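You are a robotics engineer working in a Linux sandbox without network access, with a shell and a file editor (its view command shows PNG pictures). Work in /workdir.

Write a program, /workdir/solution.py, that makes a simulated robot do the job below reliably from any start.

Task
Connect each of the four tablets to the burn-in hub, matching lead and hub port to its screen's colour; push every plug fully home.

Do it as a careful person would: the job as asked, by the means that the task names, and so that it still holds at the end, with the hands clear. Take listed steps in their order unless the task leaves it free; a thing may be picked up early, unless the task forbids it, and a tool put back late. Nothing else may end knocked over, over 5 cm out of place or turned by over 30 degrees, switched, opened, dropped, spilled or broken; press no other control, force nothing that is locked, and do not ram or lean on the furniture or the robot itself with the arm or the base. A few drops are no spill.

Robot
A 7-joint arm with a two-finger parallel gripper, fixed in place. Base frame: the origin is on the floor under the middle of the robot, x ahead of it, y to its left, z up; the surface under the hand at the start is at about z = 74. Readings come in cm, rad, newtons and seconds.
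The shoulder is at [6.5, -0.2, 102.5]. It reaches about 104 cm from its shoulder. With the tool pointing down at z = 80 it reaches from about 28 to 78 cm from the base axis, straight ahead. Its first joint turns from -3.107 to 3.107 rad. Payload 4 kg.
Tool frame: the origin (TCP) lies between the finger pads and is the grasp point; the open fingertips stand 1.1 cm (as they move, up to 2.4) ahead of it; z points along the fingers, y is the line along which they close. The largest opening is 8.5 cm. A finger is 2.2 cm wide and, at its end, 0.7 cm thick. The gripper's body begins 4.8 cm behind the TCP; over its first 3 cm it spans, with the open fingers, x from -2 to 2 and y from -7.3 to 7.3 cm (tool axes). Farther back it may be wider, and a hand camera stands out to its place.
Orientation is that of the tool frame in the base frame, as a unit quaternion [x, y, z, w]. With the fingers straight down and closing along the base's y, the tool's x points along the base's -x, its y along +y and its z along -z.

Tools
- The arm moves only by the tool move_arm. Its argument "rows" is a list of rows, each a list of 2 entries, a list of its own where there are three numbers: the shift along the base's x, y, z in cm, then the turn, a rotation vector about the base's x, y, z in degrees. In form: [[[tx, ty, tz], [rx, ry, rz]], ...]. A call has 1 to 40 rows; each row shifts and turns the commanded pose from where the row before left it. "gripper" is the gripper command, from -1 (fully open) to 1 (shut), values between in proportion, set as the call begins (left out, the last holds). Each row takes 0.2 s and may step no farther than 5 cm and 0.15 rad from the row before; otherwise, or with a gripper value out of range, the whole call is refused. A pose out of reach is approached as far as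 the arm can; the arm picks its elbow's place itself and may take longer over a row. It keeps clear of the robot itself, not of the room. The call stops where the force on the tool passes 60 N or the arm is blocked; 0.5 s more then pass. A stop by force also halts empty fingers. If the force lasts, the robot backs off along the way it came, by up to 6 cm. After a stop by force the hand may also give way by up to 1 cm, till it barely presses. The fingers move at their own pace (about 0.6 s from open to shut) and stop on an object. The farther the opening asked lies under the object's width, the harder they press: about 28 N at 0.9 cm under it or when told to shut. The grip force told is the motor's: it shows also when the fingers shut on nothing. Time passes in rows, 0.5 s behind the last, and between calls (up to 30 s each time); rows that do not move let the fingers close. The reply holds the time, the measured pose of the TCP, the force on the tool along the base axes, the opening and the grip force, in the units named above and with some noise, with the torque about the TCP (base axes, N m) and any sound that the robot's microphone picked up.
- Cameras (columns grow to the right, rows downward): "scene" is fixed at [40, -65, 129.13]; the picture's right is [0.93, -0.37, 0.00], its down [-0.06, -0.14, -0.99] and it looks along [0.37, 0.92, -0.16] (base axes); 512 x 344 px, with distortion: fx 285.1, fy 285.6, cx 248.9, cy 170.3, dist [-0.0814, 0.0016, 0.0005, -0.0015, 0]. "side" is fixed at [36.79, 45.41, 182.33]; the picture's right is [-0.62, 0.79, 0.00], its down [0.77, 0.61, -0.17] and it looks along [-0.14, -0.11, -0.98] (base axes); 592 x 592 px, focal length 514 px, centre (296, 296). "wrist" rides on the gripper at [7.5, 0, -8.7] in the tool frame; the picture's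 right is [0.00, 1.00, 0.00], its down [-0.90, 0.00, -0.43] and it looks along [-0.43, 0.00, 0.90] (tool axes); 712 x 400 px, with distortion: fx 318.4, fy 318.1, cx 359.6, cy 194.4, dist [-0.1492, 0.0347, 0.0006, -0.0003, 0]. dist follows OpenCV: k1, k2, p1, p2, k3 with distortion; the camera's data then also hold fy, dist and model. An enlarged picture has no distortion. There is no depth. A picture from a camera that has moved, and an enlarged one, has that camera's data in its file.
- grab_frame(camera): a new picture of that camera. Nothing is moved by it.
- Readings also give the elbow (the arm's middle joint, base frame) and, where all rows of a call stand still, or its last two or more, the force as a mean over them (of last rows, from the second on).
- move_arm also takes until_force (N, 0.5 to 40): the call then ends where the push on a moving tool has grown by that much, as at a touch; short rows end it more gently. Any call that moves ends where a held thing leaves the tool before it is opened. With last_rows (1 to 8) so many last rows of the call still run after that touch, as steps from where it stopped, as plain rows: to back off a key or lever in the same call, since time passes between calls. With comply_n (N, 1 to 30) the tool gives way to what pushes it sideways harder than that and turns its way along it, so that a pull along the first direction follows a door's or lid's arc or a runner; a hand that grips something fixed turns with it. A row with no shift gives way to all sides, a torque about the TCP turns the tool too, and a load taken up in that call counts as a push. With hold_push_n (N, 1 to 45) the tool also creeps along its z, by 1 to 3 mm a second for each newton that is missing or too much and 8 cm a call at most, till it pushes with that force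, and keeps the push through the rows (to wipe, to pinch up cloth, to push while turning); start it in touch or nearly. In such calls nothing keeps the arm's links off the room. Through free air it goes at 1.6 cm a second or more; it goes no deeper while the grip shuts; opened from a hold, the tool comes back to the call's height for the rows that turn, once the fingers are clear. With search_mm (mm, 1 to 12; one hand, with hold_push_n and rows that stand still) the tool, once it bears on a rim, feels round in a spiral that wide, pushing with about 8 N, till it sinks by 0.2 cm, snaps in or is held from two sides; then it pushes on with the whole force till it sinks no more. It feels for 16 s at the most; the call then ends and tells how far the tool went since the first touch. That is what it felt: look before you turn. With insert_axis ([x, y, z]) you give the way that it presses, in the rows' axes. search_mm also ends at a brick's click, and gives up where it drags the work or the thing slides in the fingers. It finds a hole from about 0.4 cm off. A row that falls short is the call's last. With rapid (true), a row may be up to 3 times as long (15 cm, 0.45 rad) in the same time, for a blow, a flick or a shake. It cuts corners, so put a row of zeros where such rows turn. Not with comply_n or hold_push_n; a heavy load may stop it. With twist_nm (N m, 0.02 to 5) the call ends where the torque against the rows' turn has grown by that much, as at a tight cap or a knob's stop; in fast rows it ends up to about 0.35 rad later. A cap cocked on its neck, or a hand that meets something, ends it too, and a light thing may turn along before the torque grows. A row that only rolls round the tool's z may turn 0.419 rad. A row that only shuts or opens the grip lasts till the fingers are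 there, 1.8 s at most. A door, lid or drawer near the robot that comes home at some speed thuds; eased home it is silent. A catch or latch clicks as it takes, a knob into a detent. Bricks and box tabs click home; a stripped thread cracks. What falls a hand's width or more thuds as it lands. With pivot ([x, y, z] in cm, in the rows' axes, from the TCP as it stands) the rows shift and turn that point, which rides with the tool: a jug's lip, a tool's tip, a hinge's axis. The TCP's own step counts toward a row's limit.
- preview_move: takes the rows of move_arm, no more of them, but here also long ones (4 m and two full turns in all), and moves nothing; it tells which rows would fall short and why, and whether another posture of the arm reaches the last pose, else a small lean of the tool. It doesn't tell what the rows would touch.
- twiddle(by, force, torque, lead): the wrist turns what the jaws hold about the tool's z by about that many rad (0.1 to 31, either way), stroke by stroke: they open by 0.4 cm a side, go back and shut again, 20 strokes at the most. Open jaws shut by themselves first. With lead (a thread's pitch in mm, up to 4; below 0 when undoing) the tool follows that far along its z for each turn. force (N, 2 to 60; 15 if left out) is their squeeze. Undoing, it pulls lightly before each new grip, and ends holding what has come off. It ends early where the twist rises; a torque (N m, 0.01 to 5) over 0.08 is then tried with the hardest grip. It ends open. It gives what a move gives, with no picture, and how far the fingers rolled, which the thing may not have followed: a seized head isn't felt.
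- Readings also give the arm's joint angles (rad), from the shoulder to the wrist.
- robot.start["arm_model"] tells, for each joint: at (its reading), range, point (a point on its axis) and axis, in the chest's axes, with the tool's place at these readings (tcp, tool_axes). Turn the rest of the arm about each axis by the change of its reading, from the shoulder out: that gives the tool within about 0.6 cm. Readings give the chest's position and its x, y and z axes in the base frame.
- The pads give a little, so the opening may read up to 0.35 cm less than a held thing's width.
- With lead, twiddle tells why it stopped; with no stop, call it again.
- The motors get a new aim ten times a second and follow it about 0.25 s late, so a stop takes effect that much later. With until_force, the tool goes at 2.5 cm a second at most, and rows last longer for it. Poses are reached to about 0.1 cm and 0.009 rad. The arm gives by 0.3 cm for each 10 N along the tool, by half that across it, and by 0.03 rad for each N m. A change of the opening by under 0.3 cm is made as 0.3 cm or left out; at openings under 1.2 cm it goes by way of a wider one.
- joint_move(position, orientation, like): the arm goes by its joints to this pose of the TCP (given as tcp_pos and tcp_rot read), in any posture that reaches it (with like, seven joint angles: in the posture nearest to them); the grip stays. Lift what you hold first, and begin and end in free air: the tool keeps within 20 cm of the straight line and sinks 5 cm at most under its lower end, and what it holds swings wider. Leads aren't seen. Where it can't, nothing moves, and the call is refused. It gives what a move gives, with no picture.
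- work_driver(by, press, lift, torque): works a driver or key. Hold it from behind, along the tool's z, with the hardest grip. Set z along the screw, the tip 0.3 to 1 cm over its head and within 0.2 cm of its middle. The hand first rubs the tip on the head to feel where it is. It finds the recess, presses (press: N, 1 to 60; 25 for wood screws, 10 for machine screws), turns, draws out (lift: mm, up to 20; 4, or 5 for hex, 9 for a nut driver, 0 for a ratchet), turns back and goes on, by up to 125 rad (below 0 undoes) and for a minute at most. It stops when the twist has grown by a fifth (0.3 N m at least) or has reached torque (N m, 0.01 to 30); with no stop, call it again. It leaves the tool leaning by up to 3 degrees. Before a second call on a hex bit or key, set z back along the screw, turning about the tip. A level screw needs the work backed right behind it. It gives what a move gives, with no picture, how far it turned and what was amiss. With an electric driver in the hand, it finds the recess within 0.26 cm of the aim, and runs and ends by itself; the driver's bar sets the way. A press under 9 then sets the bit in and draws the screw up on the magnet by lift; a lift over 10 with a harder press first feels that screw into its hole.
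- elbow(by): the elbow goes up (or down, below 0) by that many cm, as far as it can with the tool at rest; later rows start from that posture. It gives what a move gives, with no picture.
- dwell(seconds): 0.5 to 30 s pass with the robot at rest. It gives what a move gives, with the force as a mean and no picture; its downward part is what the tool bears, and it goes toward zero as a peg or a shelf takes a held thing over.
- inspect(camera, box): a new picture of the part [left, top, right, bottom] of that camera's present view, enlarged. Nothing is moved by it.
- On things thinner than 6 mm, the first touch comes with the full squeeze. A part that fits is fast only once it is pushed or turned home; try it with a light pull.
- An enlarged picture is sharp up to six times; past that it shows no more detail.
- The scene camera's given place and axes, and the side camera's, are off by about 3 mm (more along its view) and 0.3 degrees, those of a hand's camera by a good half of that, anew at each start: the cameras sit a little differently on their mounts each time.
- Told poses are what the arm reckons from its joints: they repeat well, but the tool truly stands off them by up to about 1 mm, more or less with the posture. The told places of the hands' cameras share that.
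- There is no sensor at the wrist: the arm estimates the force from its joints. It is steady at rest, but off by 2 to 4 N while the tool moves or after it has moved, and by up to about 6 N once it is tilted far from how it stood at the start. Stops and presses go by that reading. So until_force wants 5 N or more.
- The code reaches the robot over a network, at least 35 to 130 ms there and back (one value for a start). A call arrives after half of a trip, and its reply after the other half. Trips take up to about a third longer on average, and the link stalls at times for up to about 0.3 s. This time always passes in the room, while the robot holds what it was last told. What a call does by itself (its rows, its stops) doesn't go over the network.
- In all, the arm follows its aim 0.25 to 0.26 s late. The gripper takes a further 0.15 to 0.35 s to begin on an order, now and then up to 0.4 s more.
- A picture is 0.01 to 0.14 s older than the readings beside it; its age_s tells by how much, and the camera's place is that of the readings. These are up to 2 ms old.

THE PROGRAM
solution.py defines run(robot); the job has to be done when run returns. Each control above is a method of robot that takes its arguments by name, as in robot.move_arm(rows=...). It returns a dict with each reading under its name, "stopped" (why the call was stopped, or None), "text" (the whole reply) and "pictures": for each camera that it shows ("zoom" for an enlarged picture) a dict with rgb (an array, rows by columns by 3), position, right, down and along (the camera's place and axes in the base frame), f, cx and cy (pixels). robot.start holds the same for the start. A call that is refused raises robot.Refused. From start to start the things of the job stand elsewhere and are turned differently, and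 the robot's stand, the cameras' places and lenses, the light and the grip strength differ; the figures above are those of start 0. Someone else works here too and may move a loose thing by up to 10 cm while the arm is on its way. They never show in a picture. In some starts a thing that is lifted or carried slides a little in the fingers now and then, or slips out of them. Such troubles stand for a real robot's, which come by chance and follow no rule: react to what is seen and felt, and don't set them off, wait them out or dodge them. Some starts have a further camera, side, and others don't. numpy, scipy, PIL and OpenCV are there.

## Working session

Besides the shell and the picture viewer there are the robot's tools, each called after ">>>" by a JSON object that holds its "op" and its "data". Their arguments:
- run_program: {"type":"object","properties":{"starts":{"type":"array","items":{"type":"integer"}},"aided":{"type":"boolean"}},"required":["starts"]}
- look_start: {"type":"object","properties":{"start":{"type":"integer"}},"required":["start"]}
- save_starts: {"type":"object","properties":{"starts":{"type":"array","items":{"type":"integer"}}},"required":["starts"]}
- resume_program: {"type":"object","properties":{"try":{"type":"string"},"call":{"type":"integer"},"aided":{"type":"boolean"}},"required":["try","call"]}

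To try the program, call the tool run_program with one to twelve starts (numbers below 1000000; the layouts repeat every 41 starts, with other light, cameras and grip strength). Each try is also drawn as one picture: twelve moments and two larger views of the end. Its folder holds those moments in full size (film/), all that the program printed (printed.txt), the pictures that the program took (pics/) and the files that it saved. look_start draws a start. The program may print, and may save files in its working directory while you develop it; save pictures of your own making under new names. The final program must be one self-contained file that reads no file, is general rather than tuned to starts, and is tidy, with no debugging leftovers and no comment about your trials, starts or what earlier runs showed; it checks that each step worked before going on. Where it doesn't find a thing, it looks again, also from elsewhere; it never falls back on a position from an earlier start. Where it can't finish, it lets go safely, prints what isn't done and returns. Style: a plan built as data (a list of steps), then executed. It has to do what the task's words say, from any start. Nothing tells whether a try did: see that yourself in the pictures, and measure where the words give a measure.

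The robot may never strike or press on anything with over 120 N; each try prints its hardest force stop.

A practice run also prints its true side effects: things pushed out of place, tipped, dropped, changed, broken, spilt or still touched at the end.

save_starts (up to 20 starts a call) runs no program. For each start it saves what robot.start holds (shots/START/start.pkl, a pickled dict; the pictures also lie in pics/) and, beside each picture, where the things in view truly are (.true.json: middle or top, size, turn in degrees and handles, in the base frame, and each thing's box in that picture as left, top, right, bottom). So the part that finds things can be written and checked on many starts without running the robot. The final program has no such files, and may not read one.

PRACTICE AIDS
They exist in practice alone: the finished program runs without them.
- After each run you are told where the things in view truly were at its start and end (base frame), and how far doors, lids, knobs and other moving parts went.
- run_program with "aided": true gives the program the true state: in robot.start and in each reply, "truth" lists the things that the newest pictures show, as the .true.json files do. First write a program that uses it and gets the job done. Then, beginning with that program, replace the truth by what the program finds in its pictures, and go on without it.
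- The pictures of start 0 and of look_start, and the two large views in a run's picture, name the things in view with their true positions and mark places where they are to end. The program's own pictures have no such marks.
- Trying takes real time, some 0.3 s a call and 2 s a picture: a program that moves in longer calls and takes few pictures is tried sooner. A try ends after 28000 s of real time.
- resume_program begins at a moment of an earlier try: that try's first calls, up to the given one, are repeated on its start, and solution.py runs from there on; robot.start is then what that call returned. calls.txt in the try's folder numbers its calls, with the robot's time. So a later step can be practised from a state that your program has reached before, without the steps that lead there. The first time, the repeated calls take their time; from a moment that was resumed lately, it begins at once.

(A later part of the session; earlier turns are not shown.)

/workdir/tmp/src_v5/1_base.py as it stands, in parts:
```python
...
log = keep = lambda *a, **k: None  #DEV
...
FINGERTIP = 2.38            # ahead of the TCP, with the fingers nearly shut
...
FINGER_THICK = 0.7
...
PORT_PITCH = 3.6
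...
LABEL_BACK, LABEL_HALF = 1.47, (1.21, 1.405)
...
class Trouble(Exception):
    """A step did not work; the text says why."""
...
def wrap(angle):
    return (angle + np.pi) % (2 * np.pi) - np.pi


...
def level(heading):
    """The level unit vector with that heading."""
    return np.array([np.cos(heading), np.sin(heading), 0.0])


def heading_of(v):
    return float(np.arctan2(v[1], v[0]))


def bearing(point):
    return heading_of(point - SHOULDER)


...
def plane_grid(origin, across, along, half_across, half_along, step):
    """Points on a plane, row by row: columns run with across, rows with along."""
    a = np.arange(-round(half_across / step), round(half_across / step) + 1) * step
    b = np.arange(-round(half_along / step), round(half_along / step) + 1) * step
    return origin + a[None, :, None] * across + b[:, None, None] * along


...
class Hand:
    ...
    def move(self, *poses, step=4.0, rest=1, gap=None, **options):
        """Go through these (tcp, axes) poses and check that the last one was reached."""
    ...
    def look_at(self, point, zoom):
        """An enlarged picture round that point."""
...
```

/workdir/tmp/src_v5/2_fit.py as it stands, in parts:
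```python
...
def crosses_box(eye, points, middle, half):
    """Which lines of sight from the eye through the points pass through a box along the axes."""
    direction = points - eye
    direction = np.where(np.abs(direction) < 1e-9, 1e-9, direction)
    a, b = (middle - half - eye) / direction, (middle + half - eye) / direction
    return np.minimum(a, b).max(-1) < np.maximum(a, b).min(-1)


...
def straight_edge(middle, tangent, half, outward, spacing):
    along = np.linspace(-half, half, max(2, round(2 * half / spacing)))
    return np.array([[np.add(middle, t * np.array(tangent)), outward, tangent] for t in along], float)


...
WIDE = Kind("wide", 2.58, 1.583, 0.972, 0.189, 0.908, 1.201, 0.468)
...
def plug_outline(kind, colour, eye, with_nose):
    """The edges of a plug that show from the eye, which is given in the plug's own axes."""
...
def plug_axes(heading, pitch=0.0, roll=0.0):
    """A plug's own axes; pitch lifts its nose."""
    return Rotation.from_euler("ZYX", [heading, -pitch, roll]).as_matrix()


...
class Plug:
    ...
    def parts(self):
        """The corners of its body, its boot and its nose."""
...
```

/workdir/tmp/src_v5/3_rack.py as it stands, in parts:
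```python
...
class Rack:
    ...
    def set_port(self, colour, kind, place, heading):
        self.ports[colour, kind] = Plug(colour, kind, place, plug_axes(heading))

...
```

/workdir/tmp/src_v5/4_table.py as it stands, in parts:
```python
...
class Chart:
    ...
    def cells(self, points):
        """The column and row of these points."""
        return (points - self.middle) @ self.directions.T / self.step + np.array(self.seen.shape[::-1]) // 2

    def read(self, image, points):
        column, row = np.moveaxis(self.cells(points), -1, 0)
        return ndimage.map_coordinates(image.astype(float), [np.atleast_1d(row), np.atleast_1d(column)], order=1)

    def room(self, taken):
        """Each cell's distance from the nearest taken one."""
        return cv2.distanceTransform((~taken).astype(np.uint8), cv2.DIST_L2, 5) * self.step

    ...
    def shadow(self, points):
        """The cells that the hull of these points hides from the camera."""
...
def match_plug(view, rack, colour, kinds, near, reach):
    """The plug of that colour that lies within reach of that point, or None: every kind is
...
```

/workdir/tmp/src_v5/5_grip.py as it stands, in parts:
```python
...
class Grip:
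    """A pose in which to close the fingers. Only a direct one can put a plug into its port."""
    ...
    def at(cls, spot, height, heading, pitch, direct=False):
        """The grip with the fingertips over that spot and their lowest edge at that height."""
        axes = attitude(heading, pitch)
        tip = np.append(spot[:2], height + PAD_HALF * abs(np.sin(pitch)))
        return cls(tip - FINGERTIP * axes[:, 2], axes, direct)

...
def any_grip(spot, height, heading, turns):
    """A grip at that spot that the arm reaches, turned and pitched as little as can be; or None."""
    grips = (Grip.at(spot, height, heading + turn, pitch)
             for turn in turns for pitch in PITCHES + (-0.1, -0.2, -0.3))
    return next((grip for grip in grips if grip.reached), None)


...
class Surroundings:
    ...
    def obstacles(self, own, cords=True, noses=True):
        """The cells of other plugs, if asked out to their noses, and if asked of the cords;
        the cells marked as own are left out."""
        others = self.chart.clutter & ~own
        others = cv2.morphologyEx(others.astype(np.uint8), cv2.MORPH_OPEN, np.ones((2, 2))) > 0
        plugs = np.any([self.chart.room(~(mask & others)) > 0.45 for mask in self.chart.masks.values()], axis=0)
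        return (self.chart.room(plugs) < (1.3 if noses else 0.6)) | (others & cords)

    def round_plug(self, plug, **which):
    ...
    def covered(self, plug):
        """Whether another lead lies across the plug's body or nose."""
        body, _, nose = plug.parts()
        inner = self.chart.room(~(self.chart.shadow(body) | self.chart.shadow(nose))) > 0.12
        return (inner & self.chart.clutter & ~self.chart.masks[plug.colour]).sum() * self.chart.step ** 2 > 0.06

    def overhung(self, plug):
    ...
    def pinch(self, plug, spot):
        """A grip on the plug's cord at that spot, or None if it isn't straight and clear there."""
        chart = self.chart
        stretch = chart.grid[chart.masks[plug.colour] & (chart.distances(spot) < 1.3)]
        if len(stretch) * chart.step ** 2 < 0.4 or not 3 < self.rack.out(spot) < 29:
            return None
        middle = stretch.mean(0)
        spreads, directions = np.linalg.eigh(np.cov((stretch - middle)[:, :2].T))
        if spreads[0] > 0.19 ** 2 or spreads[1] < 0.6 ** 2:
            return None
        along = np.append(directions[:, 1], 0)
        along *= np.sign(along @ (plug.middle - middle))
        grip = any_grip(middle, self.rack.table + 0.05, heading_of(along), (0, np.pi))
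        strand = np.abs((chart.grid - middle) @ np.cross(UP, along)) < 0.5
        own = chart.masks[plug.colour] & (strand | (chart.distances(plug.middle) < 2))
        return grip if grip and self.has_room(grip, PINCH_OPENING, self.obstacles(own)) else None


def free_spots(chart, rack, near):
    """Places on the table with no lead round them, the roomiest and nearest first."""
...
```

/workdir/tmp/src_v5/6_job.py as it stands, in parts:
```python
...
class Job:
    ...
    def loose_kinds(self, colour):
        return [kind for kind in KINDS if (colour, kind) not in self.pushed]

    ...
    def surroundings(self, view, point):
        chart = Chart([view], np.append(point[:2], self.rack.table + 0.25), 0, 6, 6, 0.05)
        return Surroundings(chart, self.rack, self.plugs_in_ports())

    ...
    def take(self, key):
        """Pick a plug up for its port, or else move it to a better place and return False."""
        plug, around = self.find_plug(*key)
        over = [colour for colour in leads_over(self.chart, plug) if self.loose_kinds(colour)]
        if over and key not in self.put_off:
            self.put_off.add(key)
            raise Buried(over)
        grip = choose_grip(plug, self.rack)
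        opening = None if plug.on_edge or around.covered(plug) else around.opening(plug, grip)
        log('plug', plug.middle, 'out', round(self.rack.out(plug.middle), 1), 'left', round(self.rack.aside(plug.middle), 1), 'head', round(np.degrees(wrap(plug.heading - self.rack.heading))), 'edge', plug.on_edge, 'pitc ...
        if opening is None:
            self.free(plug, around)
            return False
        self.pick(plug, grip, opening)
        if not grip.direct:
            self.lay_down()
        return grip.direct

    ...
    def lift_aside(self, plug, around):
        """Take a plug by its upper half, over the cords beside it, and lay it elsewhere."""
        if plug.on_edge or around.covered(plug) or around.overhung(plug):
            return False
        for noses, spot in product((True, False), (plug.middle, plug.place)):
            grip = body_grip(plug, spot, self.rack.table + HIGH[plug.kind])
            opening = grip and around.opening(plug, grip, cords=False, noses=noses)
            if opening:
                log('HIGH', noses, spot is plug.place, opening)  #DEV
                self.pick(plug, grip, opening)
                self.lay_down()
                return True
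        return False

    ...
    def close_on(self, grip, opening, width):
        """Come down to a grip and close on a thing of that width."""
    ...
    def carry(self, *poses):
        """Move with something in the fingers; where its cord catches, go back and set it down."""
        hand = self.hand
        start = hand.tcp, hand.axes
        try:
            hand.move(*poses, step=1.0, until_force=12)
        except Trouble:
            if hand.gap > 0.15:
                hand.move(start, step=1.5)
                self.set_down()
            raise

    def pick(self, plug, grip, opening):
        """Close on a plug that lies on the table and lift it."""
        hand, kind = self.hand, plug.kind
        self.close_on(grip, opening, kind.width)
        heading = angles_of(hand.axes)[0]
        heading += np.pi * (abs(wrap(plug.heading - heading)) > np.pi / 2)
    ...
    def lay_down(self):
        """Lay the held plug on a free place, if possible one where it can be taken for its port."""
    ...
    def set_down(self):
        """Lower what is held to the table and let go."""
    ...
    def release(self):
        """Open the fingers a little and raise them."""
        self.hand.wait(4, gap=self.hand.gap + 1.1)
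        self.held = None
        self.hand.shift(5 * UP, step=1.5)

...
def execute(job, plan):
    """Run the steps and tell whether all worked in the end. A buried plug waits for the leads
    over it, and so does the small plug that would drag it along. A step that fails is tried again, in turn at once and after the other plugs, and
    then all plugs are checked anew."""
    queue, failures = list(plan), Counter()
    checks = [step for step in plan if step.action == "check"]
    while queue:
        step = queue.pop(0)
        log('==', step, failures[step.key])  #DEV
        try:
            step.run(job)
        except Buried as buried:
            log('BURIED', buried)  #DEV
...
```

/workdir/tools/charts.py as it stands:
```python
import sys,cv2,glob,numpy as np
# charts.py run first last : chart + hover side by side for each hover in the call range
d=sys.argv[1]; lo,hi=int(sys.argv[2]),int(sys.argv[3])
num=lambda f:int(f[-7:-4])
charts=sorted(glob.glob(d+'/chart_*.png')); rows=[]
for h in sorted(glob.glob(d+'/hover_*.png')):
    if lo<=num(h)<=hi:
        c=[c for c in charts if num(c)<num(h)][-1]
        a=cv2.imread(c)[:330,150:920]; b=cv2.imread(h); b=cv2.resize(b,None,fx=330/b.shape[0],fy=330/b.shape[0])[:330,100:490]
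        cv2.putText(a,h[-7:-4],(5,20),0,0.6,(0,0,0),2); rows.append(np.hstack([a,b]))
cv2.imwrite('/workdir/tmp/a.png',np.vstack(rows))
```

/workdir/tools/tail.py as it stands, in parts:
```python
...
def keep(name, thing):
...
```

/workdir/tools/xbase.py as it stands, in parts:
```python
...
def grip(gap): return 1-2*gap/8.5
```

View /workdir/tmp/a.png

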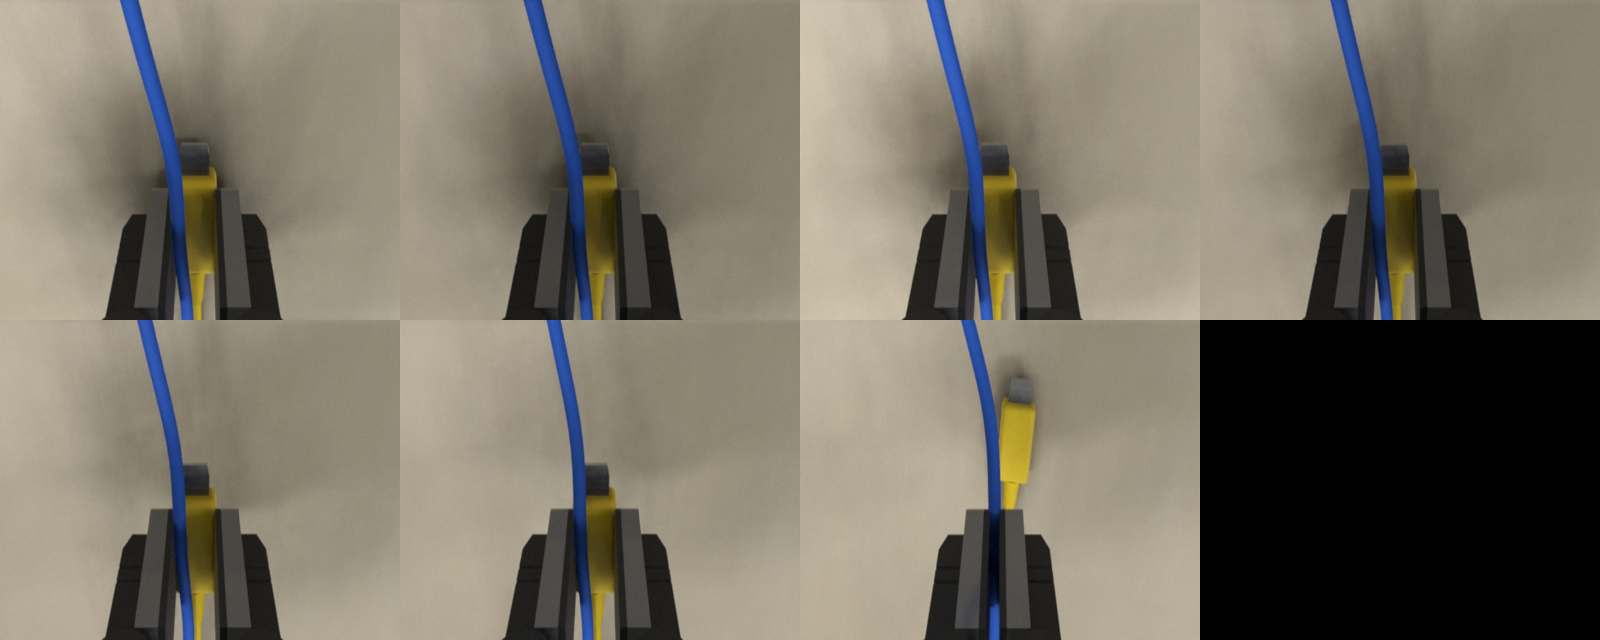

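```bash
cd /workdir && python - <<'EOF'
import re
p='src/6_job.py'; s=open(p).read()
def sub(a,b):
    global s
    assert s.count(a)==1,(s.count(a),a)
    s=s.replace(a,b)
sub('''        self.pick(plug, grip, opening)
        if not grip.direct:
''','''        self.close_on(grip, opening, plug.kind.width)
        self.lift(plug)
        if not grip.direct:
''')
sub('''        """Take a plug by its upper half, over the cords beside it, and lay it elsewhere."""
''','''        """Take a plug by its upper half, over the cords beside it, and lay it elsewhere;
        but let it lie if one of them has come between the fingers."""
''')
sub('''                self.pick(plug, grip, opening)
                self.lay_down()
                return True
''','''                self.close_on(grip, opening, plug.kind.width)
                view = self.hand.look_at(plug.middle, 3.6)
                keep('hover', view)  #DEV
                if self.surroundings(view, plug.middle).covered(plug):
                    log('CORD_IN_FINGERS')  #DEV
                    self.release()
                else:
                    self.lift(plug)
                    self.lay_down()
                return True
''')
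sub('''        start = hand.tcp, hand.axes
        try:
            hand.move(*poses, step=1.0, until_force=12)
        except Trouble:
            if hand.gap > 0.15:
                hand.move(start, step=1.5)
                self.set_down()
            raise

    def pick(self, plug, grip, opening):
        """Close on a plug that lies on the table and lift it."""
        hand, kind = self.hand, plug.kind
        self.close_on(grip, opening, kind.width)
''','''        start, gap = (hand.tcp, hand.axes), hand.gap
        try:
            hand.move(*poses, step=1.0, until_force=12)
        except Trouble:
            if hand.gap > gap / 2:
                hand.move(start, step=1.5)
                self.set_down()
                raise
        if hand.gap <= gap / 2:
            self.held = None
            raise Trouble("it slipped out of the fingers")

    def lift(self, plug):
        """Lift a plug on the table that the fingers have closed on, and note how it sits in them."""
        hand, kind = self.hand, plug.kind
''')
sub('''    """Run the steps and tell whether all worked in the end. A buried plug waits for the leads
    over it, and so does the small plug that would drag it along. A step that fails is tried again, in turn at once and after the other plugs, and
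    then all plugs are checked anew."""
''','''    """Run the steps and tell whether all worked in the end. A buried plug waits for the leads
    over it, and so does the small plug that would drag it along. A step that fails is tried
    again, in turn at once and after the other plugs, and then all plugs are checked anew."""
''')
open(p,'w').write(s)
EOF
grep -n "self.pick\|\.pick(" src/*.py tools/*.py tmp/*.py | head; tools/make.sh final; awk 'length>110 {print FILENAME":"FNR": "length": "$0}' src/*.py | grep -v '#DEV$'; cat tools/summ.py
```

```text
tmp/exp_edge.py:11:            job.pick(plug, grip, plug.kind.width + 1.2)
1489 solution.py
src/1_base.py:280: 121:         return np.any([crosses_box(eye, points, np.array([0, side * (self.gap + FINGER_THICK) / 2, FINGERTIP - 2]), half)
src/2_fit.py:27: 112:     share = np.einsum("ijk,ik->ij", window - without[:, None], contrast) / ((contrast ** 2).sum(1)[:, None] + 1)
src/2_fit.py:141: 113:         parts.append(straight_edge([0, 0, up * nose_half[2]], [0, 1, 0], 0.85 * nose_half[1], [0, 0, -up], 0.07))
src/2_fit.py:158: 113:     return np.array([[x, y * width / 2, z * height / 2] for x in (start, end) for y in (-1, 1) for z in (-1, 1)])
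src/2_fit.py:214: 114:         edges = plug_outline(guess.kind, guess.colour, (view.position - place) @ axes, fine and not guess.on_edge)
src/3_rack.py:151: 116:         rack.set_port(colour, WIDE, middle + plug_axes(heading) @ [-LABEL_BACK, (i - 1.5) * PORT_PITCH, 0], heading)
src/4_table.py:28: 113:         return ndimage.map_coordinates(image.astype(float), [np.atleast_1d(row), np.atleast_1d(column)], order=1)
src/4_table.py:42: 111:         cv2.fillConvexPoly(image, cv2.convexHull(np.round(16 * self.cells(flat)).astype(np.int32)), 1, shift=4)
src/5_grip.py:50: 111:     return any_grip(spot, height, plug.heading, (0, np.pi, 0.25, -0.25, np.pi + 0.25, np.pi - 0.25, 0.5, -0.5))
src/5_grip.py:97: 112:         plugs = np.any([self.chart.room(~(mask & others)) > 0.45 for mask in self.chart.masks.values()], axis=0)
src/5_grip.py:110: 115:             plane_grid(grip.tcp + (FINGERTIP - up) * grip.axes[:, 2], aside, ahead, opening / 2 + thick, half, 0.1)
src/5_grip.py:123: 112:         return (inner & self.chart.clutter & ~self.chart.masks[plug.colour]).sum() * self.chart.step ** 2 > 0.06
src/5_grip.py:176: 120:             goal = Grip.at(chain[-1], rack.table + 0.3, heading + wrap(heading_of(chain[-1] - chain[-3]) - away), pitch)
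src/5_grip.py:181: 111:                 options.append((min(chart.read(room, chain[0])[0], 4) - 0.08 * length - 0.3 * abs(turn), goal))
src/6_job.py:34: 115:         grips = (Grip.at(spot, rack.table, bearing(spot), 0) for spot in free_spots(self.chart, rack, rack.origin))
src/6_job.py:96: 111:         plugs = [match_plug(self.hand.look_at(seed, 6), self.rack, colour, self.loose_kinds(colour), seed, 1.2)
src/6_job.py:228: 112:         ways = [(level(plug.heading + turn), kind.width / 2 + FINGER_THICK) for turn in (np.pi / 2, -np.pi / 2)]
src/6_job.py:384: 112:             stuck = asked - depth > np.clip(0.15 + 3 * depth, 0.45, 2.4) or (resting - hand.force) @ inward > 45
import sys,glob,re,numpy as np
for d in sorted(glob.glob(f'/workdir/runs/{sys.argv[1]}_start*')):
    L=open(d+'/log.txt').read().splitlines()
    ev=[]
    for l in L:
        m=re.match(r'\[ *(\d+) +\d+\] +(HIGH|SHOVE|DRAW|LAY|TIP|BURIED|TROUBLE.{0,50}|heard : (?!snap).*|joint_move)',l)
        if m: ev.append(f"{m.group(1)}:{m.group(2)}")
    ch=[re.search(r'\[([^\]]*)\] (\S+) (\S+)$',l).groups() for l in L if 'CHECK' in l]
    dep=np.array([float(c[0].split()[0]) for c in ch[-8:]]); ang=np.array([float(c[1]) for c in ch[-8:]])
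    po=[l.split()[-2:] for l in L if '  port ' in l]; po=np.array(po,float)
    hq=[float(l.split()[-1]) for l in L if '  held ' in l]
    print(d.split('/')[-1],'snaps',sum('heard : snap' in l for l in L),'checks',len(ch),'depth %.2f %.2f'%(dep.min(),dep.max()),'ang %.1f'%abs(ang).max(),'q %.2f'%min(float(c[2]) for c in ch[-8:]),'port share %.2f doubt %.3f'%(po[:,0].min(),po[:,1].max()),'held n',len(hq),'q %.2f'%min(hq),' '.join(ev))
```

```bash
cd /workdir && python - <<'EOF'
def edit(p, pairs):
    s=open(p).read()
    for a,b in pairs:
        assert s.count(a)==1,(p,s.count(a),a)
        s=s.replace(a,b)
    open(p,'w').write(s)
edit('src/1_base.py',[('''        return np.any([crosses_box(eye, points, np.array([0, side * (self.gap + FINGER_THICK) / 2, FINGERTIP - 2]), half)
                       for side in (-1, 1)], axis=0)
''','''        middles = (np.array([0, side * (self.gap + FINGER_THICK) / 2, FINGERTIP - 2]) for side in (-1, 1))
        return np.any([crosses_box(eye, points, middle, half) for middle in middles], axis=0)
''')])
edit('src/2_fit.py',[('''    share = np.einsum("ijk,ik->ij", window - without[:, None], contrast) / ((contrast ** 2).sum(1)[:, None] + 1)
''','''    share = np.einsum("ijk,ik->ij", window - without[:, None], contrast)
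    share /= (contrast ** 2).sum(1)[:, None] + 1
'''),
('''        parts.append(straight_edge([0, 0, up * nose_half[2]], [0, 1, 0], 0.85 * nose_half[1], [0, 0, -up], 0.07))
''','''        root = [0, 0, up * nose_half[2]]
        parts.append(straight_edge(root, [0, 1, 0], 0.85 * nose_half[1], [0, 0, -up], 0.07))
'''),
('''    return np.array([[x, y * width / 2, z * height / 2] for x in (start, end) for y in (-1, 1) for z in (-1, 1)])
''','''    return np.array(list(product((start, end), (-width / 2, width / 2), (-height / 2, height / 2))))
'''),
('''        edges = plug_outline(guess.kind, guess.colour, (view.position - place) @ axes, fine and not guess.on_edge)
''','''        eye = (view.position - place) @ axes
        edges = plug_outline(guess.kind, guess.colour, eye, fine and not guess.on_edge)
''')])
edit('src/3_rack.py',[('''        rack.set_port(colour, WIDE, middle + plug_axes(heading) @ [-LABEL_BACK, (i - 1.5) * PORT_PITCH, 0], heading)
''','''        offset = [-LABEL_BACK, (i - 1.5) * PORT_PITCH, 0]
        rack.set_port(colour, WIDE, middle + plug_axes(heading) @ offset, heading)
''')])
edit('src/4_table.py',[('''        column, row = np.moveaxis(self.cells(points), -1, 0)
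        return ndimage.map_coordinates(image.astype(float), [np.atleast_1d(row), np.atleast_1d(column)], order=1)
''','''        column, row = np.moveaxis(np.atleast_2d(self.cells(points)), -1, 0)
        return ndimage.map_coordinates(image.astype(float), [row, column], order=1)
'''),
('''        cv2.fillConvexPoly(image, cv2.convexHull(np.round(16 * self.cells(flat)).astype(np.int32)), 1, shift=4)
''','''        hull = cv2.convexHull(np.round(16 * self.cells(flat)).astype(np.int32))
        cv2.fillConvexPoly(image, hull, 1, shift=4)
''')])
edit('src/5_grip.py',[('''    return any_grip(spot, height, plug.heading, (0, np.pi, 0.25, -0.25, np.pi + 0.25, np.pi - 0.25, 0.5, -0.5))
''','''    turns = (0, np.pi, 0.25, -0.25, np.pi + 0.25, np.pi - 0.25, 0.5, -0.5)
    return any_grip(spot, height, plug.heading, turns)
'''),
('''        others = self.chart.clutter & ~own
        others = cv2.morphologyEx(others.astype(np.uint8), cv2.MORPH_OPEN, np.ones((2, 2))) > 0
        plugs = np.any([self.chart.room(~(mask & others)) > 0.45 for mask in self.chart.masks.values()], axis=0)
        return (self.chart.room(plugs) < (1.3 if noses else 0.6)) | (others & cords)
''','''        chart = self.chart
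        others = (chart.clutter & ~own).astype(np.uint8)
        others = cv2.morphologyEx(others, cv2.MORPH_OPEN, np.ones((2, 2))) > 0
        plugs = np.any([chart.room(~(mask & others)) > 0.45 for mask in chart.masks.values()], axis=0)
        return (chart.room(plugs) < (1.3 if noses else 0.6)) | (others & cords)
'''),
('''            plane_grid(grip.tcp + (FINGERTIP - up) * grip.axes[:, 2], aside, ahead, opening / 2 + thick, half, 0.1)
''','''            plane_grid(grip.tcp + (FINGERTIP - up) * grip.axes[:, 2], aside, ahead,
                       opening / 2 + thick, half, 0.1)
'''),
('''        body, _, nose = plug.parts()
        inner = self.chart.room(~(self.chart.shadow(body) | self.chart.shadow(nose))) > 0.12
        return (inner & self.chart.clutter & ~self.chart.masks[plug.colour]).sum() * self.chart.step ** 2 > 0.06
''','''        chart, (body, _, nose) = self.chart, plug.parts()
        inner = chart.room(~(chart.shadow(body) | chart.shadow(nose))) > 0.12
        return (inner & chart.clutter & ~chart.masks[plug.colour]).sum() * chart.step ** 2 > 0.06
'''),
('''            goal = Grip.at(chain[-1], rack.table + 0.3, heading + wrap(heading_of(chain[-1] - chain[-3]) - away), pitch)
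''','''            swing = wrap(heading_of(chain[-1] - chain[-3]) - away)
            goal = Grip.at(chain[-1], rack.table + 0.3, heading + swing, pitch)
'''),
('''                options.append((min(chart.read(room, chain[0])[0], 4) - 0.08 * length - 0.3 * abs(turn), goal))
''','''                score = min(chart.read(room, chain[0])[0], 4) - 0.08 * length - 0.3 * abs(turn)
                options.append((score, goal))
''')])
edit('src/6_job.py',[('''        grips = (Grip.at(spot, rack.table, bearing(spot), 0) for spot in free_spots(self.chart, rack, rack.origin))
''','''        spots = free_spots(self.chart, rack, rack.origin)
        grips = (Grip.at(spot, rack.table, bearing(spot), 0) for spot in spots)
'''),
('''        plugs = [match_plug(self.hand.look_at(seed, 6), self.rack, colour, self.loose_kinds(colour), seed, 1.2)
''','''        kinds = self.loose_kinds(colour)
        plugs = [match_plug(self.hand.look_at(seed, 6), self.rack, colour, kinds, seed, 1.2)
'''),
('''        ways = [(level(plug.heading + turn), kind.width / 2 + FINGER_THICK) for turn in (np.pi / 2, -np.pi / 2)]
''','''        ways = [(level(plug.heading + side * np.pi / 2), kind.width / 2 + FINGER_THICK) for side in (1, -1)]
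'''),
('''            stuck = asked - depth > np.clip(0.15 + 3 * depth, 0.45, 2.4) or (resting - hand.force) @ inward > 45
''','''            force = (resting - hand.force) @ inward
            stuck = asked - depth > np.clip(0.15 + 3 * depth, 0.45, 2.4) or force > 45
''')])
EOF
sed -i 's/(HIGH|SHOVE/(CORD_IN_FINGERS|HIGH|SHOVE/' tools/summ.py
tools/make.sh final; awk 'length>110' solution.py | wc -l; python -m pyflakes solution.py 2>&1 | head; tools/make.sh dev
```

```text
1502 solution.py
0
python3.13: No module named pyflakes
1567 solution.py
```

>>> {"op": "run_program", "data": {"starts": [197,207,216,49,208,212,215]}}

```text
start 197: the program ran to its end; ended at 533 s after 458 calls; force stops 0; side effects: none; picture: runs/029_start197/film.png
truly, at the start (base frame, cm): red lead middle [36.6, 5.5, 74.2]; wide red plug middle [50.8, -1.2, 74.4], turned -83.0 degrees; small red plug middle [49.6, 14.4, 74.4], turned -83.0 degrees; green lead middle [25.0, 18.4, 73.8]; wide green plug middle [37.2, 8.6, 74.5], turned -97.0 degrees; small green plug middle [39.7, 23.9, 74.4], turned -99.0 degrees; blue lead middle [29.8, -26.6, 74.2]; wide blue plug middle [41.6, -16.2, 74.4], turned -79.0 degrees; small blue plug middle [44.7, -31.5, 74.4], turned -79.0 degrees; yellow lead middle [35.5, -7.9, 74.3]; wide yellow plug middle [46.3, 3.2, 74.4], turned -77.0 degrees; small yellow plug middle [51.0, -11.7, 74.4], turned -75.0 degrees; burn-in hub middle [62.5, -2.0, 77.1], turned -90.0 degrees; green screen tablet middle [68.3, 15.5, 77.1], turned -90.0 degrees; blue screen tablet middle [68.3, -19.5, 77.1], turned -90.0 degrees
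truly, at the end (base frame, cm): red lead middle [43.4, 16.6, 75.2]; wide red plug middle [55.7, 3.4, 77.1], turned -90.0 degrees; small red plug middle [55.7, 31.4, 77.1], turned -89.0 degrees; green lead middle [42.3, 5.4, 75.4]; wide green plug middle [55.7, -3.8, 77.1], turned -90.0 degrees; small green plug middle [55.7, 15.5, 77.1], turned -90.0 degrees; blue lead middle [43.3, -13.4, 75.3]; wide blue plug middle [55.7, -0.2, 77.1], turned -89.0 degrees; small blue plug middle [55.7, -19.5, 77.1], turned -90.0 degrees; yellow lead middle [44.1, -19.0, 75.2]; wide yellow plug middle [55.7, -7.4, 77.1], turned -90.0 degrees; small yellow plug middle [55.7, -35.5, 77.1], turned -91.0 degrees; burn-in hub middle [62.5, -2.0, 77.1], turned -90.0 degrees
A try to connect the small blue plug failed: the fingers did not close on the plug alone.
All eight plugs are home.

start 207: the program ran to its end; ended at 637 s after 542 calls; force stops 0; side effects: none; picture: runs/029_start207/film.png
truly, at the start (base frame, cm): red lead middle [34.2, 6.8, 74.2]; wide red plug middle [49.8, 4.9, 74.4], turned -68.0 degrees; small red plug middle [43.7, 19.3, 74.4], turned -67.0 degrees; green lead middle [32.9, 34.3, 74.2]; wide green plug middle [45.7, 25.1, 74.4], turned -96.0 degrees; small green plug middle [47.3, 40.6, 74.4], turned -96.0 degrees; blue lead middle [35.2, -15.8, 74.3]; wide blue plug middle [50.4, -11.5, 74.4], turned -104.0 degrees; small blue plug middle [46.7, -26.6, 74.4], turned -104.0 degrees; yellow lead middle [34.0, -3.3, 74.4]; wide yellow plug middle [49.0, 0.2, 74.5], turned -104.0 degrees; small yellow plug middle [45.2, -14.5, 74.4], turned -106.0 degrees
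truly, at the end (base frame, cm): red lead middle [43.5, 21.4, 75.2]; wide red plug middle [55.7, 8.4, 77.1], turned -90.0 degrees; small red plug middle [55.7, 36.5, 77.1], turned -89.0 degrees; green lead middle [43.4, 14.4, 75.5]; wide green plug middle [55.7, 1.2, 77.1], turned -90.0 degrees; small green plug middle [55.7, 20.5, 77.1], turned -90.0 degrees; blue lead middle [42.5, -6.1, 75.2]; wide blue plug middle [55.7, 4.8, 77.1], turned -89.0 degrees; small blue plug middle [55.7, -14.5, 77.1], turned -90.0 degrees; yellow lead middle [43.4, -15.9, 75.2]; wide yellow plug middle [55.7, -2.4, 77.1], turned -90.0 degrees; small yellow plug middle [55.7, -30.5, 77.1], turned -90.0 degrees; burn-in hub middle [62.5, 3.0, 77.1], turned -90.0 degrees
A try to connect the wide red plug failed: the plug could not be laid clear for a grip.
All eight plugs are home.

start 216: the program ran to its end; ended at 501 s after 434 calls; force stops 0; side effects: none; picture: runs/029_start216/film.png
truly, at the start (base frame, cm): red lead middle [22.3, 38.2, 74.3]; wide red plug middle [35.9, 44.6, 74.4], turned -35.0 degrees; small red plug middle [24.0, 54.3, 74.4], turned -34.0 degrees; green lead middle [8.3, 54.2, 74.2]; wide green plug middle [23.3, 59.1, 74.4], turned -42.0 degrees; small green plug middle [11.7, 69.5, 74.4], turned -42.0 degrees; blue lead middle [37.8, 23.6, 74.2]; wide blue plug middle [49.2, 34.4, 74.4], turned -77.0 degrees; small blue plug middle [52.9, 19.3, 74.4], turned -77.0 degrees; yellow lead middle [32.8, 26.3, 74.4]; wide yellow plug middle [40.0, 39.8, 74.4], turned -57.0 degrees; small yellow plug middle [48.8, 27.2, 74.4], turned -61.0 degrees; burn-in hub middle [49.1, 53.4, 77.1], turned -45.0 degrees
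truly, at the end (base frame, cm): red lead middle [22.5, 53.1, 75.2]; wide red plug middle [40.5, 52.4, 77.1], turned -45.0 degrees; small red plug middle [20.6, 72.3, 77.1], turned -43.0 degrees; green lead middle [27.6, 47.7, 75.5]; wide green plug middle [45.6, 47.3, 77.1], turned -45.0 degrees; small green plug middle [31.9, 61.0, 77.1], turned -45.0 degrees; blue lead middle [39.9, 34.3, 75.2]; wide blue plug middle [43.0, 49.9, 77.1], turned -45.0 degrees; small blue plug middle [56.7, 36.2, 77.1], turned -45.0 degrees; yellow lead middle [49.2, 26.4, 75.2]; wide yellow plug middle [48.1, 44.8, 77.1], turned -45.0 degrees; small yellow plug middle [68.0, 24.9, 77.1], turned -45.0 degrees; burn-in hub middle [49.2, 53.4, 77.1], turned -45.0 degrees
All eight plugs are home.

start 49: the program ran to its end; ended at 566 s after 477 calls; force stops 0; side effects: none; picture: runs/029_start49/film.png
truly, at the start (base frame, cm): red lead middle [32.9, 16.8, 74.3]; wide red plug middle [49.1, 15.3, 74.4], turned -55.0 degrees; small red plug middle [40.2, 28.1, 74.4], turned -55.0 degrees; green lead middle [27.9, 39.5, 74.1]; wide green plug middle [43.4, 37.0, 74.4], turned -69.0 degrees; small green plug middle [37.9, 51.6, 74.4], turned -69.0 degrees; blue lead middle [27.5, -11.6, 74.1]; wide blue plug middle [36.9, 1.0, 74.4], turned -67.0 degrees; small blue plug middle [43.1, -13.3, 74.4], turned -67.0 degrees; yellow lead middle [29.8, 20.0, 74.2]; wide yellow plug middle [45.5, 21.0, 74.4], turned -116.0 degrees; small yellow plug middle [38.6, 7.0, 74.4], turned -116.0 degrees; burn-in hub middle [62.5, 13.0, 77.1], turned -90.0 degrees; blue screen tablet middle [68.3, -4.5, 77.1], turned -90.0 degrees; green screen tablet middle [68.3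, 30.5, 77.1], turned -90.0 degrees
truly, at the end (base frame, cm): red lead middle [44.6, 30.8, 75.3]; wide red plug middle [55.7, 18.4, 77.1], turned -90.0 degrees; small red plug middle [55.7, 46.5, 77.1], turned -89.0 degrees; green lead middle [43.0, 24.1, 75.3]; wide green plug middle [55.7, 11.2, 77.1], turned -90.0 degrees; small green plug middle [55.7, 30.5, 77.1], turned -90.0 degrees; blue lead middle [42.8, 6.6, 75.3]; wide blue plug middle [55.7, 14.8, 77.1], turned -90.0 degrees; small blue plug middle [55.7, -4.5, 77.1], turned -90.0 degrees; yellow lead middle [43.5, -5.6, 75.2]; wide yellow plug middle [55.7, 7.6, 77.1], turned -90.0 degrees; small yellow plug middle [55.7, -20.5, 77.1], turned -90.0 degrees; burn-in hub middle [62.6, 13.0, 77.1], turned -90.0 degrees
All eight plugs are home.

start 208: the program ran to its end; ended at 459 s after 417 calls; force stops 0; side effects: none; picture: runs/029_start208/film.png
truly, at the start (base frame, cm): red lead middle [15.8, 44.9, 74.2]; wide red plug middle [30.4, 41.6, 74.4], turned -78.0 degrees; small red plug middle [27.1, 56.8, 74.4], turned -78.0 degrees; green lead middle [-0.3, 56.5, 74.2]; wide green plug middle [15.2, 53.8, 74.4], turned -70.0 degrees; small green plug middle [9.9, 68.5, 74.4], turned -70.0 degrees; blue lead middle [37.4, 27.0, 74.4]; wide blue plug middle [49.4, 37.3, 74.4], turned -77.0 degrees; small blue plug middle [52.2, 21.9, 74.4], turned -79.0 degrees; yellow lead middle [36.6, 27.5, 74.2]; wide yellow plug middle [43.5, 42.4, 74.4], turned -57.0 degrees; small yellow plug middle [51.5, 29.0, 74.4], turned -57.0 degrees
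truly, at the end (base frame, cm): red lead middle [22.4, 53.1, 75.2]; wide red plug middle [40.5, 52.4, 77.1], turned -45.0 degrees; small red plug middle [20.6, 72.3, 77.1], turned -45.0 degrees; green lead middle [29.4, 44.6, 75.3]; wide green plug middle [45.6, 47.3, 77.1], turned -45.0 degrees; small green plug middle [31.9, 61.0, 77.1], turned -45.0 degrees; blue lead middle [40.8, 33.3, 75.1]; wide blue plug middle [43.0, 49.9, 77.1], turned -45.0 degrees; small blue plug middle [56.7, 36.2, 77.1], turned -45.0 degrees; yellow lead middle [49.3, 26.2, 75.3]; wide yellow plug middle [48.1, 44.8, 77.1], turned -45.0 degrees; small yellow plug middle [68.0, 24.9, 77.1], turned -45.0 degrees; burn-in hub middle [49.2, 53.4, 77.1], turned -45.0 degrees
All eight plugs are home.

start 212: the program ran to its end; ended at 580 s after 498 calls; force stops 0; side effects: none; picture: runs/029_start212/film.png
truly, at the start (base frame, cm): red lead middle [27.7, 30.5, 74.3]; wide red plug middle [40.1, 40.9, 74.4], turned -24.0 degrees; small red plug middle [25.2, 45.6, 74.4], turned -19.0 degrees; green lead middle [-1.0, 68.1, 74.2]; wide green plug middle [14.7, 66.5, 74.4], turned -66.0 degrees; small green plug middle [8.4, 80.8, 74.4], turned -66.0 degrees; blue lead middle [39.8, 11.9, 74.0]; wide blue plug middle [35.5, 27.1, 74.5], turned -14.0 degrees; small blue plug middle [50.7, 23.2, 74.4], turned -15.0 degrees; yellow lead middle [29.5, 29.9, 74.2]; wide yellow plug middle [33.2, 45.1, 74.4], turned -43.0 degrees; small yellow plug middle [44.5, 34.4, 74.4], turned -42.0 degrees; blue screen tablet middle [62.1, 48.7, 77.1], turned -45.0 degrees; yellow screen tablet middle [73.4, 37.4, 77.1], turned -45.0 degrees; burn-in hub middle [45.6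, 56.9, 77.1], turned -45.0 degrees
truly, at the end (base frame, cm): red lead middle [18.6, 56.8, 75.2]; wide red plug middle [36.9, 56.0, 77.1], turned -47.0 degrees; small red plug middle [17.1, 75.8, 77.1], turned -44.0 degrees; green lead middle [26.9, 47.3, 75.3]; wide green plug middle [42.1, 50.8, 77.1], turned -45.0 degrees; small green plug middle [28.4, 64.5, 77.1], turned -45.0 degrees; blue lead middle [36.2, 37.8, 75.4]; wide blue plug middle [39.5, 53.4, 77.1], turned -45.0 degrees; small blue plug middle [53.2, 39.8, 77.1], turned -45.0 degrees; yellow lead middle [45.6, 29.8, 75.2]; wide yellow plug middle [44.6, 48.3, 77.1], turned -45.0 degrees; small yellow plug middle [64.5, 28.4, 77.1], turned -46.0 degrees; burn-in hub middle [45.6, 57.0, 77.1], turned -45.0 degrees
A try to connect the small green plug failed: it slipped out of the fingers.
All eight plugs are home.

start 215: the program ran to its end; ended at 515 s after 452 calls; force stops 0; side effects: none; picture: runs/029_start215/film.png
truly, at the start (base frame, cm): red lead middle [34.6, 36.0, 74.3]; wide red plug middle [45.8, 47.0, 74.4], turned -17.0 degrees; small red plug middle [30.8, 51.3, 74.4], turned -16.0 degrees; green lead middle [11.7, 48.5, 74.1]; wide green plug middle [26.9, 52.8, 74.4], turned -44.0 degrees; small green plug middle [15.8, 63.7, 74.4], turned -44.0 degrees; blue lead middle [47.1, 26.0, 74.3]; wide blue plug middle [46.7, 41.6, 74.4], turned -27.0 degrees; small blue plug middle [60.5, 34.4, 74.4], turned -27.0 degrees; yellow lead middle [38.6, 32.2, 74.2]; wide yellow plug middle [39.1, 48.1, 74.4], turned -32.0 degrees; small yellow plug middle [52.3, 39.7, 74.4], turned -32.0 degrees
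truly, at the end (base frame, cm): red lead middle [24.9, 59.3, 75.3]; wide red plug middle [40.5, 59.5, 77.1], turned -45.0 degrees; small red plug middle [20.6, 79.3, 77.1], turned -43.0 degrees; green lead middle [27.7, 54.0, 75.3]; wide green plug middle [45.6, 54.4, 77.1], turned -46.0 degrees; small green plug middle [31.9, 68.1, 77.1], turned -45.0 degrees; blue lead middle [41.0, 40.2, 75.2]; wide blue plug middle [43.0, 56.9, 77.1], turned -45.0 degrees; small blue plug middle [56.7, 43.3, 77.1], turned -45.0 degrees; yellow lead middle [50.1, 32.9, 75.3]; wide yellow plug middle [48.1, 51.9, 77.1], turned -45.0 degrees; small yellow plug middle [68.0, 32.0, 77.1], turned -45.0 degrees; burn-in hub middle [49.2, 60.5, 77.1], turned -45.0 degrees
All eight plugs are home.
```

```bash
cd /workdir && for d in runs/029_start*; do echo $d; grep -E 'HIGH|CORD_IN|SHOVE|DRAW|LAY|BURIED|TROUBLE|pop|grip gap 1\.[3-4]' $d/log.txt | cut -c1-90 | sed 's/  */ /g' | tr '\n' ';' ; echo; done; python tools/charts.py runs/029_start207 150 300
```

```text
runs/029_start197
[ 90 93] BURIED it lies under the red lead;[139 146] DRAW 9 from [-7.925 -0.683 1.879] by [ -6.091 -12.598 0.25 ];[275 311] HIGH True False 2.7869303997867503;[280 319] LAY 10.5 12.8 True 0;[370 424] HIGH True False 2.4574431562651595;[374 432] TROUBLE the fingers did not close on the plug alone;[388 446] DRAW 5 from [-3.969 0.033 2.01 ] by [-1.283 12.851 0.25 ];
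runs/029_start207
[ 56 62] BURIED it lies under the yellow lead;[144 154] BURIED it lies under the blue lead;[157 168] DRAW 36 from [-17.333 14.382 1.936] by [4.011 2.977 0.25 ];[177 197] DRAW 23 from [-18.751 6.066 1.964] by [-1.614 2.524 0.25 ];[197 223] DRAW 19 from [-17.201 0.944 1.989] by [-2.533 -1.431 0.25 ];[215 246] SHOVE [-1. -0. 0.];[230 264] HIGH True False 2.8197185035124255;[235 273] LAY 14.3 7.1 True 0;[239 283] TROUBLE the plug could not be laid clear for a grip;[330 383] BURIED it lies under the yellow lead;[377 434] HIGH True False 2.438485809010955;[381 440] CORD_IN_FINGERS;[395 454] DRAW 11 from [-11.033 0.514 2.08 ] by [-2.272 3.178 0.25 ];
runs/029_start208
[ 92 87] BURIED it lies under the yellow lead;[254 260] DRAW 4 from [-2.978 0.04 2.157] by [-5.832 6.807 0.25 ];[310 325] DRAW 4 from [-2.882 -0.005 2.019] by [-5.86 6.855 0.25 ];
runs/029_start212
[136 144] LAY 19.1 11.9 True 0;[186 207] BURIED it lies under the blue lead;[197 216] BURIED it lies under the yellow lead;[208 226] BURIED it lies under the yellow lead;[293 328] HIGH True False 2.7932040719277778;[298 336] LAY 12.4 -17.9 True 0;[352 402] DRAW 5 from [-3.843 0.387 2.046] by [-1.799 3.576 0.25 ];[410 478] TROUBLE it slipped out of the fingers;[430 498] DRAW 11 from [-10.013 0.193 2.112] by [-10.171 -10.933 0.25 ];
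runs/029_start215
[ 91 97] BURIED it lies under the red lead;[143 156] LAY 9.5 11.9 True 0;[231 260] BURIED it lies under the blue lead;[242 268] BURIED it lies under the yellow lead;[290 320] DRAW 9 from [-8.006 0.061 2.119] by [ -1.108 -11.96 0.25 ];[344 389] HIGH True False 2.832922603414292;[349 398] LAY 9.5 12.8 True 0;
runs/029_start216
[ 91 94] BURIED it lies under the red lead;[179 189] DRAW 5 from [-3.942 0.005 1.971] by [-11.446 3.627 0.25 ];[312 351] HIGH True False 2.463167531006248;[316 357] CORD_IN_FINGERS;[330 371] DRAW 8 from [-7.275 0.262 2.099] by [-11.445 16.425 0.25 ];
runs/029_start49
[ 93 95] BURIED it lies under the red lead;[141 147] HIGH True False 2.794352211190616;[145 153] CORD_IN_FINGERS;[160 168] DRAW 6 from [-5.024 0.069 1.91 ] by [-9.908 -6.789 0.25 ];[255 290] HIGH True False 2.79080396150576;[260 298] LAY 11.4 -15.0 True 0;[350 406] HIGH True False 2.441573091132901;[354 412] CORD_IN_FINGERS;[368 426] DRAW 12 from [-10.566 1.161 2.106] by [ 5.044 19.406 0.25 ];
```

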